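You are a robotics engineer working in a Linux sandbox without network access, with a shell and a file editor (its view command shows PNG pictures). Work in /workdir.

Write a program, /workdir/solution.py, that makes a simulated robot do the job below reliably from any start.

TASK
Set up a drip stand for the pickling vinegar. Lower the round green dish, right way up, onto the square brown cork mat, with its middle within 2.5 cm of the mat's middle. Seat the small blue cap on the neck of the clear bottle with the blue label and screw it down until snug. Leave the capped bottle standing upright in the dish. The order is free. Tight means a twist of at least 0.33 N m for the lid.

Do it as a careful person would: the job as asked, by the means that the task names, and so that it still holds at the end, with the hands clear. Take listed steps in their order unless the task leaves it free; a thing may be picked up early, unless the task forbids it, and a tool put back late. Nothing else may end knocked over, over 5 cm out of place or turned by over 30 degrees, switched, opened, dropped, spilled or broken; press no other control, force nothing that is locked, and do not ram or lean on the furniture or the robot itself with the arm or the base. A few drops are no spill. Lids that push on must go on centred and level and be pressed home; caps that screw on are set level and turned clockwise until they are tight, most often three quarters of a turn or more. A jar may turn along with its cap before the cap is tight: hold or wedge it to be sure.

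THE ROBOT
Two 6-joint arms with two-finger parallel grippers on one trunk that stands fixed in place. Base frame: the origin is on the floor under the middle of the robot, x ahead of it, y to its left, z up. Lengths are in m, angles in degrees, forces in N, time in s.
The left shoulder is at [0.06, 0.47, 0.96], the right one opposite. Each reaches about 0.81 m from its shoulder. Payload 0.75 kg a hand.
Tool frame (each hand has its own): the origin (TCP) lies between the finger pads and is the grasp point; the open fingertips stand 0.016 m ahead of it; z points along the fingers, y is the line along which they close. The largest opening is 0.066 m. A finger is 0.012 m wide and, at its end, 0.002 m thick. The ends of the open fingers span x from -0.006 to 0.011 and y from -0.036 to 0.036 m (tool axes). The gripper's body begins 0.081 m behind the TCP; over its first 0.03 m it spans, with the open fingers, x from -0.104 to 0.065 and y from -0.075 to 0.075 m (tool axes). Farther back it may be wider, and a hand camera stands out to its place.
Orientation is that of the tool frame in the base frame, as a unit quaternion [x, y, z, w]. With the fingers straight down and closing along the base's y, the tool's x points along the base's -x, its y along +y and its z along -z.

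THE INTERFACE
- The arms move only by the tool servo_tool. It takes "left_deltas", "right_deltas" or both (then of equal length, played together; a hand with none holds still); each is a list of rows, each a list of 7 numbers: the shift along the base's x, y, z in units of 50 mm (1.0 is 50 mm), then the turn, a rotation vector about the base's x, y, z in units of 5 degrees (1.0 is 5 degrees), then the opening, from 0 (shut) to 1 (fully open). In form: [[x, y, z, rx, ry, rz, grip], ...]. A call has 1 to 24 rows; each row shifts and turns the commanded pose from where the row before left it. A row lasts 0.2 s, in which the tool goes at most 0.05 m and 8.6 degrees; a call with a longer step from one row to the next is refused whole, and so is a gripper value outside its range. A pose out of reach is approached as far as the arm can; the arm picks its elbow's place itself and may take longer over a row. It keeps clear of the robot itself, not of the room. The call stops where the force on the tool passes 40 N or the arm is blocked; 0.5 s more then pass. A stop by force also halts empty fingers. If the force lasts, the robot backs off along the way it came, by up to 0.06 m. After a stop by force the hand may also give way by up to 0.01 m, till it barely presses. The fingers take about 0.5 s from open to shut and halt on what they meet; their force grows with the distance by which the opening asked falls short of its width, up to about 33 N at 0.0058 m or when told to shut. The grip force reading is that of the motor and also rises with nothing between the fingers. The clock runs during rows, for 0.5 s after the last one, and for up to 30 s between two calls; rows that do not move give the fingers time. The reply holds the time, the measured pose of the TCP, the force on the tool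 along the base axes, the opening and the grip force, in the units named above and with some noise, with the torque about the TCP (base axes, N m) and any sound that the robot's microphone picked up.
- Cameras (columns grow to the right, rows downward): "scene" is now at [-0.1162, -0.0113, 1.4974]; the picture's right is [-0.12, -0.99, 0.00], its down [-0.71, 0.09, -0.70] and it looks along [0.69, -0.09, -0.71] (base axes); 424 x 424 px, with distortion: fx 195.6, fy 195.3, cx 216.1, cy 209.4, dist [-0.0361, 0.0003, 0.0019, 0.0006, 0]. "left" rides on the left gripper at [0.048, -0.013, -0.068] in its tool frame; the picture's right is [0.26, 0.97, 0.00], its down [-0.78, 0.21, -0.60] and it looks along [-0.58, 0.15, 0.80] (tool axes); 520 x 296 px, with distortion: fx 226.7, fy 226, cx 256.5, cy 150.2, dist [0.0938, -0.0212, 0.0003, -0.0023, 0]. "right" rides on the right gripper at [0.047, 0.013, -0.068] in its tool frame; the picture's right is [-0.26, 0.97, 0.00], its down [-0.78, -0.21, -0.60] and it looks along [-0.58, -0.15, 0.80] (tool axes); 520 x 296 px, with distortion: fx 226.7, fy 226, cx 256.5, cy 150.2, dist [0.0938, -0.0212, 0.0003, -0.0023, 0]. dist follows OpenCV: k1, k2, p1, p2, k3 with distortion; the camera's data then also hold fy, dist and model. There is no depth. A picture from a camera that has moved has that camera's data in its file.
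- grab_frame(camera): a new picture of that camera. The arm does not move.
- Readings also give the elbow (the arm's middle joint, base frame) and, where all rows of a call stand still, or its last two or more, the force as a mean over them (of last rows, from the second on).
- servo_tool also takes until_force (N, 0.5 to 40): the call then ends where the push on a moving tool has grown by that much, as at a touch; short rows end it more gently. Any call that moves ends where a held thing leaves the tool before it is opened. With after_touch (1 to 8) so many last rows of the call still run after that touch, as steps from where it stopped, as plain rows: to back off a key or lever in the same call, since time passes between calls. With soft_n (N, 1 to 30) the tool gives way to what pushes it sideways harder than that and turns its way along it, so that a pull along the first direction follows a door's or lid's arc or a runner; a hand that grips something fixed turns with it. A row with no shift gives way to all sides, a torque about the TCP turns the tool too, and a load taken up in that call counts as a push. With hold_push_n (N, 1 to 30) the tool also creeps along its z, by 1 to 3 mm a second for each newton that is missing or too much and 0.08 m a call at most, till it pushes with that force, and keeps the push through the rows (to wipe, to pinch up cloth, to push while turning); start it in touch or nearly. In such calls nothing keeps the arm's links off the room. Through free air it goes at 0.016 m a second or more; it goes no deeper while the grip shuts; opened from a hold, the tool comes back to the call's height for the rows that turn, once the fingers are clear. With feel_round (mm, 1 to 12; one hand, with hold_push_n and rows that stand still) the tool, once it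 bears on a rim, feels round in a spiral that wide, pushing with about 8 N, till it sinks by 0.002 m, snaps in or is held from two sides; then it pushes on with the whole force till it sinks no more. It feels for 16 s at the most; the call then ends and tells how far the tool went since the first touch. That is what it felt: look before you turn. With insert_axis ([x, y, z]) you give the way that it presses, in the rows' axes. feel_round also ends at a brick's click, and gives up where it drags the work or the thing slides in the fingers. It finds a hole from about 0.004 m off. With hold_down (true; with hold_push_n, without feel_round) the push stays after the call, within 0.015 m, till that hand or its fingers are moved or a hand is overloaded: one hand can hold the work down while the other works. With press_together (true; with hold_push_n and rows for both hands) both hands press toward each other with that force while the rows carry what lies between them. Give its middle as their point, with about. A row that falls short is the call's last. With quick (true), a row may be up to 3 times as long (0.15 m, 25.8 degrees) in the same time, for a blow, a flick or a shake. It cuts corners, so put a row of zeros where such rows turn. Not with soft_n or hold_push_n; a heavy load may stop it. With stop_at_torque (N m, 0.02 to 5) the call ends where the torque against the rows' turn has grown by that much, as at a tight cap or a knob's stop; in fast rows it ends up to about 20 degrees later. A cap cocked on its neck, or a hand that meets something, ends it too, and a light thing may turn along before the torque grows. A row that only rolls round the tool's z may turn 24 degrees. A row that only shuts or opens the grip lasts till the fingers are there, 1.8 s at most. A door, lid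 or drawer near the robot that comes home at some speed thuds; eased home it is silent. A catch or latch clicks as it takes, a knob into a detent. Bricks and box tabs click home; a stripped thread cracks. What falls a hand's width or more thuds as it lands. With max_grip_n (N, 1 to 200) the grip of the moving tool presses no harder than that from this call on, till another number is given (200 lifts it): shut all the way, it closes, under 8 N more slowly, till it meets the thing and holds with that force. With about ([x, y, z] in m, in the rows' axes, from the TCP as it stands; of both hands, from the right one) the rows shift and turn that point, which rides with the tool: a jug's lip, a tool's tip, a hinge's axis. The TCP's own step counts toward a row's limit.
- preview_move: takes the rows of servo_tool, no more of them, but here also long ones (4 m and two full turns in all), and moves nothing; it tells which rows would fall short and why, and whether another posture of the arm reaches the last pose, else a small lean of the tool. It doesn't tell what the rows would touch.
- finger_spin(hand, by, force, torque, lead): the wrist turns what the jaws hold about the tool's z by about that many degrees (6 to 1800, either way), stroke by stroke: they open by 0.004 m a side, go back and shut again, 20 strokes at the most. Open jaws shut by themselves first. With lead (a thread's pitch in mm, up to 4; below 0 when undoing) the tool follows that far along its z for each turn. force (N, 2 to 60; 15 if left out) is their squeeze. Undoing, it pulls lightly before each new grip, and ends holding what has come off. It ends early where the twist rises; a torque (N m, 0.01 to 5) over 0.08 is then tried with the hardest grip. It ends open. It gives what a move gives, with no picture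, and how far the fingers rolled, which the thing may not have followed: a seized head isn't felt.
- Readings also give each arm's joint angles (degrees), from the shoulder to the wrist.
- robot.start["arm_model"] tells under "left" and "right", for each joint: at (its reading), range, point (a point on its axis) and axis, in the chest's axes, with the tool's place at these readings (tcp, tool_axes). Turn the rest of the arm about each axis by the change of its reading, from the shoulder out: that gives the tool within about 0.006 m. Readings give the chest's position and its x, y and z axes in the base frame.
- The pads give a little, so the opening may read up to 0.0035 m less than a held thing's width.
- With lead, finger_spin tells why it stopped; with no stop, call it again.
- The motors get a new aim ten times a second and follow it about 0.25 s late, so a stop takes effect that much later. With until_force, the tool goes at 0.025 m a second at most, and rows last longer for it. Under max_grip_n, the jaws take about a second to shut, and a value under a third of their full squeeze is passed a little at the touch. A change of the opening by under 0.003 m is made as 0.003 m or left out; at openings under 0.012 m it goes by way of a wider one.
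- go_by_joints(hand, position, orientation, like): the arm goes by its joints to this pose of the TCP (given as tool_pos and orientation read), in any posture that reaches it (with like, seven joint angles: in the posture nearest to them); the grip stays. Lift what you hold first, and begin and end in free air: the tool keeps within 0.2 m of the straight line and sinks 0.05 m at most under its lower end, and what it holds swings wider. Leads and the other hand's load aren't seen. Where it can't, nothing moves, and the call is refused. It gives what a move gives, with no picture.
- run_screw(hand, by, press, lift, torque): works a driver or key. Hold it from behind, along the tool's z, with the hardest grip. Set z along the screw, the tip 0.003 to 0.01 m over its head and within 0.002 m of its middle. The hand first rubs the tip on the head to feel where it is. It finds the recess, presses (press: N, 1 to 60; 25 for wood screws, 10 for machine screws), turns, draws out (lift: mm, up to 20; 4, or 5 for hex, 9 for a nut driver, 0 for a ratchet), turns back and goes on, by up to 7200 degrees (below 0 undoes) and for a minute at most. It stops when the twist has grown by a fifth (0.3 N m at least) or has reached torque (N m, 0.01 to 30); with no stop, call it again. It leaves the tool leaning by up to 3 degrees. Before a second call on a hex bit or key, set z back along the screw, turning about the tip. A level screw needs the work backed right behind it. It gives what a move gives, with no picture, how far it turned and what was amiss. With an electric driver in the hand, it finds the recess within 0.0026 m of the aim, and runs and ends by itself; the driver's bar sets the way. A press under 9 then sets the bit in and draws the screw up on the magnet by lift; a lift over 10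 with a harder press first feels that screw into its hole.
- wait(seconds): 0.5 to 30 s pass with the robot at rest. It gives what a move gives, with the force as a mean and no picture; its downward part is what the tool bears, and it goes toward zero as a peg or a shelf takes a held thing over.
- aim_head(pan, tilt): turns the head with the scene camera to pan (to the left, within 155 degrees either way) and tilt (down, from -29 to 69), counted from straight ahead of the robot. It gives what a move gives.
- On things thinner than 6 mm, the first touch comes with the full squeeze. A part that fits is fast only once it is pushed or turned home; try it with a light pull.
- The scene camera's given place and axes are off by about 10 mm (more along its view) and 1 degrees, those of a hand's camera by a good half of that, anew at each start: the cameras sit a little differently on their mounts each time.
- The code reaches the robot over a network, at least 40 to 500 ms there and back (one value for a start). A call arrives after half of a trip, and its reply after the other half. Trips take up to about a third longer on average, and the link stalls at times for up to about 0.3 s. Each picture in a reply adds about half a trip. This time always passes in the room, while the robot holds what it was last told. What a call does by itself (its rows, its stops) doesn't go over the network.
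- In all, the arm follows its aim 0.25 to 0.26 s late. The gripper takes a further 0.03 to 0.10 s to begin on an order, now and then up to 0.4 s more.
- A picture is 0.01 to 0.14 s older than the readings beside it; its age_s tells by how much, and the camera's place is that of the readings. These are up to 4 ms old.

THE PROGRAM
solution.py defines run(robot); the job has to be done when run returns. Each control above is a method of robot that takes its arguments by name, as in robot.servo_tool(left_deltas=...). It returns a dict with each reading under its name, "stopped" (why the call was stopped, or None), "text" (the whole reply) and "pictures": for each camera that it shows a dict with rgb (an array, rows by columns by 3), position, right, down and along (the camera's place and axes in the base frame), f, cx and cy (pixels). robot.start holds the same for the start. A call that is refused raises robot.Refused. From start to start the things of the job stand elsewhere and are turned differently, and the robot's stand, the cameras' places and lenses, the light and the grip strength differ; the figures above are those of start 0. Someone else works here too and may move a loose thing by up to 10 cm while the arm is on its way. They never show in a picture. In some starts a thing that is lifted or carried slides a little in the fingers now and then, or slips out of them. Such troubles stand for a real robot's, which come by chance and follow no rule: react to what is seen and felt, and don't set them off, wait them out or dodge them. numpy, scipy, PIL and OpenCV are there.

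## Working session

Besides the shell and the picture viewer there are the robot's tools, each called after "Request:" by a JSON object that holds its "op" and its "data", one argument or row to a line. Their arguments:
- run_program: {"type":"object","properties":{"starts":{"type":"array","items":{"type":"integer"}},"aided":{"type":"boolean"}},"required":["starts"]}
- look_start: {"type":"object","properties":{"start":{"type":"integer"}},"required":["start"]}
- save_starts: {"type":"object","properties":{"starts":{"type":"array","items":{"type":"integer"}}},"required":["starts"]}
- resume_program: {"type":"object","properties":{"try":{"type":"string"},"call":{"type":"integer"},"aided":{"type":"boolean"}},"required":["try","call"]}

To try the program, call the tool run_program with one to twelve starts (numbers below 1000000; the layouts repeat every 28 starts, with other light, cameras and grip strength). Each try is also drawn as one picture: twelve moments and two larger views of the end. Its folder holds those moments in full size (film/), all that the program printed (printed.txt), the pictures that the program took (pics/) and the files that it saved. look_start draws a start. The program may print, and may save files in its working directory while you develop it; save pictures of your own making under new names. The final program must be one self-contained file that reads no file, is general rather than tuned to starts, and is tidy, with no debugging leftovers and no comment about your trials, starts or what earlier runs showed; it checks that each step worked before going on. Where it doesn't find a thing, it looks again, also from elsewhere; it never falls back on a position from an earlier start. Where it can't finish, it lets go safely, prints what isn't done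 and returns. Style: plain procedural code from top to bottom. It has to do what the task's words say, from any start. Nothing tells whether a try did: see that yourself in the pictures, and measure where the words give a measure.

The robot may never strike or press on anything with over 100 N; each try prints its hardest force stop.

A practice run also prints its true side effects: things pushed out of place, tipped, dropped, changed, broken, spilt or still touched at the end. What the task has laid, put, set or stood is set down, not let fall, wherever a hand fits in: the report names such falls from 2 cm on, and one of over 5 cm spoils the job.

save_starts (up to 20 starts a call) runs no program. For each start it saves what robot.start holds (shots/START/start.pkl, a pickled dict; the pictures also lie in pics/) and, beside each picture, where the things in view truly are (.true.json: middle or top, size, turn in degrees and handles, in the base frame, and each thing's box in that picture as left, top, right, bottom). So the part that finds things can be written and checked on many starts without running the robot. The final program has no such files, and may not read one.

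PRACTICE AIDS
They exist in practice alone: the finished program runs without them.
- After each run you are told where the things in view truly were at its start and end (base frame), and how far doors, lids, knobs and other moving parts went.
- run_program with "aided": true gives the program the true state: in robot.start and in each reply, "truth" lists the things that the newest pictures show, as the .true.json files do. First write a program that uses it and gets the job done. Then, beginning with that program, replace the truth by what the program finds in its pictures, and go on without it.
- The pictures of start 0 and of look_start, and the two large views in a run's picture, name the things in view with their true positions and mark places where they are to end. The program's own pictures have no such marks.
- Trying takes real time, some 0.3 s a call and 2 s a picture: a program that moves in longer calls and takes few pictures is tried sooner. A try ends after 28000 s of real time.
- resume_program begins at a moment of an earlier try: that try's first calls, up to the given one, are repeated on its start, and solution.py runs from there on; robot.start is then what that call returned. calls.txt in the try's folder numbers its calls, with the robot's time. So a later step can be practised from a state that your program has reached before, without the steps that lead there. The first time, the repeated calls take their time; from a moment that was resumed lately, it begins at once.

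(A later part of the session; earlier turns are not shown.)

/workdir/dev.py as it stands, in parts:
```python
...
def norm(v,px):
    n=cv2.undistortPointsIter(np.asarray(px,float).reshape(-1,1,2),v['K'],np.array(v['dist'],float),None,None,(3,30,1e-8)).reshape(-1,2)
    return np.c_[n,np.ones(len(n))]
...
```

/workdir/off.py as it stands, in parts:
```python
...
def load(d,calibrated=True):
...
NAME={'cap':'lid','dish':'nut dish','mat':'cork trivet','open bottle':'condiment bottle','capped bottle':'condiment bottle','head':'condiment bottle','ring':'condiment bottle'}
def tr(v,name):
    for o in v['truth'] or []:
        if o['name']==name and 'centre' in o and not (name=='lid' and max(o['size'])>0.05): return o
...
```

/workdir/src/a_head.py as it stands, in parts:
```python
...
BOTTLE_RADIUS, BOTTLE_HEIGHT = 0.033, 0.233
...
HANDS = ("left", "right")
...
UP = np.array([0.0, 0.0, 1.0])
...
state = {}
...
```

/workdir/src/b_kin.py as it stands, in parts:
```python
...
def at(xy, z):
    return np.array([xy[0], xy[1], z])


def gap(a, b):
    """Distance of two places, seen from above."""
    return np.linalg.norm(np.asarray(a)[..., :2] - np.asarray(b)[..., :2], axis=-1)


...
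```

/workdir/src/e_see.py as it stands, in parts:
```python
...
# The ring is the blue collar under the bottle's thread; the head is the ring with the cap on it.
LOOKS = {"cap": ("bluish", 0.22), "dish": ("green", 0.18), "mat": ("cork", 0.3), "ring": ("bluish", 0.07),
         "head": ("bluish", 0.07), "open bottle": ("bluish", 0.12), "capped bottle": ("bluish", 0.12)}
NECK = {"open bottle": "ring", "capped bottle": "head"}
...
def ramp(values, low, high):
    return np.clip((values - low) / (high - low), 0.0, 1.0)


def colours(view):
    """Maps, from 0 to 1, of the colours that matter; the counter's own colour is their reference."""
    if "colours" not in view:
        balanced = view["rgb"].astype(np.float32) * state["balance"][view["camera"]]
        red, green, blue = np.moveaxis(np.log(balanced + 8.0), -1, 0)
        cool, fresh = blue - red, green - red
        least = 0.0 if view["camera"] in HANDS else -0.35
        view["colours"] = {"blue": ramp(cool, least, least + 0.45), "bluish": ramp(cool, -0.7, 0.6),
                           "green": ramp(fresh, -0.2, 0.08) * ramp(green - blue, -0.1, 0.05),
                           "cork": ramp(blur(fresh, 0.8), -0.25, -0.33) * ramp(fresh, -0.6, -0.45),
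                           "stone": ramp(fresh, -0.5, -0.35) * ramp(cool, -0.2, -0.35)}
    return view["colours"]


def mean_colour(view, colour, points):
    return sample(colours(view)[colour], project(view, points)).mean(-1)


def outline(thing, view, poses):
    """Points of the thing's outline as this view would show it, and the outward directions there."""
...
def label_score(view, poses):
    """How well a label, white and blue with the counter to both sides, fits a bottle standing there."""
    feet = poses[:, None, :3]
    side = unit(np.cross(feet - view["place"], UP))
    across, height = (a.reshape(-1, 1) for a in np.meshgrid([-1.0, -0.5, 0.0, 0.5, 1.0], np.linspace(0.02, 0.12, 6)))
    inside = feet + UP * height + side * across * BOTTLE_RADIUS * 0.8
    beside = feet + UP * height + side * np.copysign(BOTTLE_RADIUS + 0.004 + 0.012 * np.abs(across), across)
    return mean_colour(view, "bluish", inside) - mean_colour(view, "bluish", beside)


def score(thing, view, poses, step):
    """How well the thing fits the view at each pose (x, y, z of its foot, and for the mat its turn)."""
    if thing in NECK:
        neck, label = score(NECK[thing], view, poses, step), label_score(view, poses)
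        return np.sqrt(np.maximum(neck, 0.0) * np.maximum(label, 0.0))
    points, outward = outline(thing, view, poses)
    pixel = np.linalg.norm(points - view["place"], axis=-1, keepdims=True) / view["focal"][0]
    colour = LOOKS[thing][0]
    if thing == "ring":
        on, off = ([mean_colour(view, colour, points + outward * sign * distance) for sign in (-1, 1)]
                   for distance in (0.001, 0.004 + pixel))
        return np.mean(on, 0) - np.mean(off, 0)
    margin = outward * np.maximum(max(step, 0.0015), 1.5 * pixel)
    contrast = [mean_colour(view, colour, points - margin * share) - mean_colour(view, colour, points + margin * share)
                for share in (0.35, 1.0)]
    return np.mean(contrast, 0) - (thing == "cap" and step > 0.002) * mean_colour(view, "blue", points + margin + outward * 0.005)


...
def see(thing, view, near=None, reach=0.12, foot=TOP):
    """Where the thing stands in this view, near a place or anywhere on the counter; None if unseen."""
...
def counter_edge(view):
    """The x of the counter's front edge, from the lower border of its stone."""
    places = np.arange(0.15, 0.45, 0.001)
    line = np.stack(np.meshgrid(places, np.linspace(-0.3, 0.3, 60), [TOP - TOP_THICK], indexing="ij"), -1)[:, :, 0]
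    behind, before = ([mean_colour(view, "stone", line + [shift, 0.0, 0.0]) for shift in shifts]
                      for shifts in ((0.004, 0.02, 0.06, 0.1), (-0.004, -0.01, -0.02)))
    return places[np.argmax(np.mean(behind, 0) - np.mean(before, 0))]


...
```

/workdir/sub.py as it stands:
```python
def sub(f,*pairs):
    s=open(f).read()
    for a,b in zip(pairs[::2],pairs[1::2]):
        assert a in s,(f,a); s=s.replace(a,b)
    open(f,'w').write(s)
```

```bash
cd /workdir && python3 - <<'E'
from sub import sub
sub('src/e_see.py',
'''LOOKS = {"cap": ("bluish", 0.22), "dish": ("green", 0.18), "mat": ("cork", 0.3), "ring": ("bluish", 0.07),
         "head": ("bluish", 0.07), "open bottle": ("bluish", 0.12), "capped bottle": ("bluish", 0.12)}''',
'''LOOKS = {"cap": ("blue", 0.32), "dish": ("green", 0.18), "mat": ("cork", 0.3), "ring": ("blue", 0.12),
         "head": ("blue", 0.12), "open bottle": ("pale", 0.26), "capped bottle": ("pale", 0.26)}''',
'''        cool, fresh = blue - red, green - red
        least = 0.0 if view["camera"] in HANDS else -0.35
        view["colours"] = {"blue": ramp(cool, least, least + 0.45), "bluish": ramp(cool, -0.7, 0.6),
''','''        cool, fresh = blue - red, green - red
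        near = view["camera"] in HANDS
        view["colours"] = {"blue": ramp(blue - green, -0.15, 0.25) if near else ramp(cool, -0.7, 0.6),
                           "pale": ramp(blue - green, -0.5, 0.0),
''',
'''    across, height = (a.reshape(-1, 1) for a in np.meshgrid([-1.0, -0.5, 0.0, 0.5, 1.0], np.linspace(0.02, 0.12, 6)))
    inside = feet + UP * height + side * across * BOTTLE_RADIUS * 0.8
    beside = feet + UP * height + side * np.copysign(BOTTLE_RADIUS + 0.004 + 0.012 * np.abs(across), across)
    return mean_colour(view, "bluish", inside) - mean_colour(view, "bluish", beside)
''','''    halves = []
    for heights in ((0.02, 0.04, 0.06), (0.08, 0.1, 0.12)):
        across, height = (a.reshape(-1, 1) for a in np.meshgrid([-1.0, -0.5, 0.0, 0.5, 1.0], heights))
        inside = feet + UP * height + side * across * BOTTLE_RADIUS * 0.8
        beside = feet + UP * height + side * np.copysign(BOTTLE_RADIUS + 0.004 + 0.012 * np.abs(across), across)
        halves.append(mean_colour(view, "pale", inside) - mean_colour(view, "pale", beside))
    return np.min(halves, 0)
''',
'''    if thing in NECK:
        neck, label = score(NECK[thing], view, poses, step), label_score(view, poses)
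        return np.sqrt(np.maximum(neck, 0.0) * np.maximum(label, 0.0))
    points, outward = outline(thing, view, poses)
    pixel = np.linalg.norm(points - view["place"], axis=-1, keepdims=True) / view["focal"][0]
    colour = LOOKS[thing][0]
    if thing == "ring":
        on, off = ([mean_colour(view, colour, points + outward * sign * distance) for sign in (-1, 1)]
                   for distance in (0.001, 0.004 + pixel))
        return np.mean(on, 0) - np.mean(off, 0)
    margin = outward * np.maximum(max(step, 0.0015), 1.5 * pixel)
    contrast = [mean_colour(view, colour, points - margin * share) - mean_colour(view, colour, points + margin * share)
                for share in (0.35, 1.0)]
    return np.mean(contrast, 0) - (thing == "cap" and step > 0.002) * mean_colour(view, "blue", points + margin + outward * 0.005)
''','''    part, colour = NECK.get(thing, thing), LOOKS[thing][0]
    points, outward = outline(part, view, poses)
    pixel = np.linalg.norm(points - view["place"], axis=-1, keepdims=True) / view["focal"][0]
    margin = np.maximum(max(step, 0.0015), 1.5 * pixel)
    if part == "ring":
        shifts = ((-0.001, 0.001), (-0.004 - pixel, 0.004 + pixel))
    else:
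        shifts = ((-margin, -0.35 * margin), (0.35 * margin, margin))
    on, off = (np.mean([mean_colour(view, colour, points + outward * shift) for shift in pair], 0) for pair in shifts)
    if thing in NECK:
        return np.minimum(1.3 * (on - off), label_score(view, poses) + 0.3 * (on - off))
    if thing == "cap" and step > 0.002:
        off += mean_colour(view, colour, points + outward * (margin + 0.005))
    return on - off
''',
'''((0.004, 0.02, 0.06, 0.1), (-0.004, -0.01, -0.02))''','''((0.002, 0.01, 0.03, 0.06), (-0.002, -0.006, -0.015))''')
E
cat > t52.py <<'E'
from off import *
D=pickle.load(open('/tmp/D.pkl','rb'))
from multiprocessing import Pool
for th in LOOKS: LOOKS[th]=(LOOKS[th][0],-1)
def one(a):
    v,th=a; state['balance']=v['balance']; o=tr(v,NAME[th]); c=at(o['centre'],o['foot_top_z'][0])
    p=see(th,v,c,.025 if v['camera']!='scene' else .05,c[2]); f=state['fit']
    step=.004 if th=='cap' else .003
    G=np.stack(np.meshgrid(np.arange(.21,.73,step),np.arange(-.62,.62,step),[c[2]],[0.],indexing='ij'),-1).reshape(-1,4); G=G[gap(G,p)>.03]
    if v['camera']!='scene': G=G[gap(G,p)<.15]
    g=G[np.concatenate([score(th,v,x,step) for x in np.array_split(G,20)]).argmax()]; see(th,v,g[:3],step,c[2]); ff=state['fit']
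    return f,ff,gap(p,c)*1000,v['name']
if __name__=='__main__':
  for th,cam in (('ring','left'),('ring','right'),('head','left'),('cap','left'),('cap','scene'),('open bottle','scene'),('capped bottle','scene')):
    W=[(v,th) for v in D if v.get('thing',th if th in('cap','open bottle') else '')==th and v['camera']==cam and tr(v,NAME[th])['tilt']<3 and (th!='cap' or tr(v,'lid')['centre'][2]<.93)]; R=Pool(2).map(one,W)
    A=np.array([r[:3] for r in R]); print(th,cam,len(A),'true low',np.round(np.sort(A[:,0])[:6],2),'med %.2f'%np.median(A[:,0]),'false high',np.round(np.sort(A[:,1])[-5:],2),'err med %.1f'%np.median(A[:,2]),[(r[3],round(float(r[0]),2),round(float(r[1]),2)) for r in R if r[1]>.8*r[0]])
E
OMP_NUM_THREADS=1 python3 t52.py
```

```text
ring left 27 true low [0.16 0.28 0.29 0.29 0.31 0.31] med 0.44 false high [0.26 0.26 0.26 0.3  0.35] err med 4.0 [('start12:109', 0.16, 0.3), ('start21:73', 0.29, 0.24), ('start21:81', 0.32, 0.26)]
ring right 21 true low [0.   0.52 0.59 0.61 0.65 0.66] med 0.72 false high [0.29 0.31 0.31 0.31 0.38] err med 3.8 []
head left 15 true low [0.21 0.22 0.24 0.26 0.28 0.31] med 0.35 false high [0.15 0.16 0.17 0.17 0.18] err med 2.7 []
cap left 31 true low [0.52 0.54 0.6  0.61 0.65 0.66] med 0.75 false high [0.13 0.14 0.14 0.15 0.25] err med 4.0 []
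cap scene 51 true low [0.01 0.02 0.45 0.47 0.48 0.48] med 0.55 false high [0.2  0.21 0.31 0.31 0.31] err med 17.5 [('s17', 0.02, 0.16), ('start17:29', 0.01, 0.15)]
open bottle scene 82 true low [0.14 0.38 0.39 0.4  0.41 0.41] med 0.59 false high [0.32 0.32 0.32 0.36 0.41] err med 6.3 [('s28', 0.14, 0.41)]
capped bottle scene 23 true low [0.41 0.45 0.55 0.59 0.63 0.64] med 0.80 false high [0.27 0.27 0.27 0.28 0.3 ] err med 3.1 []
```

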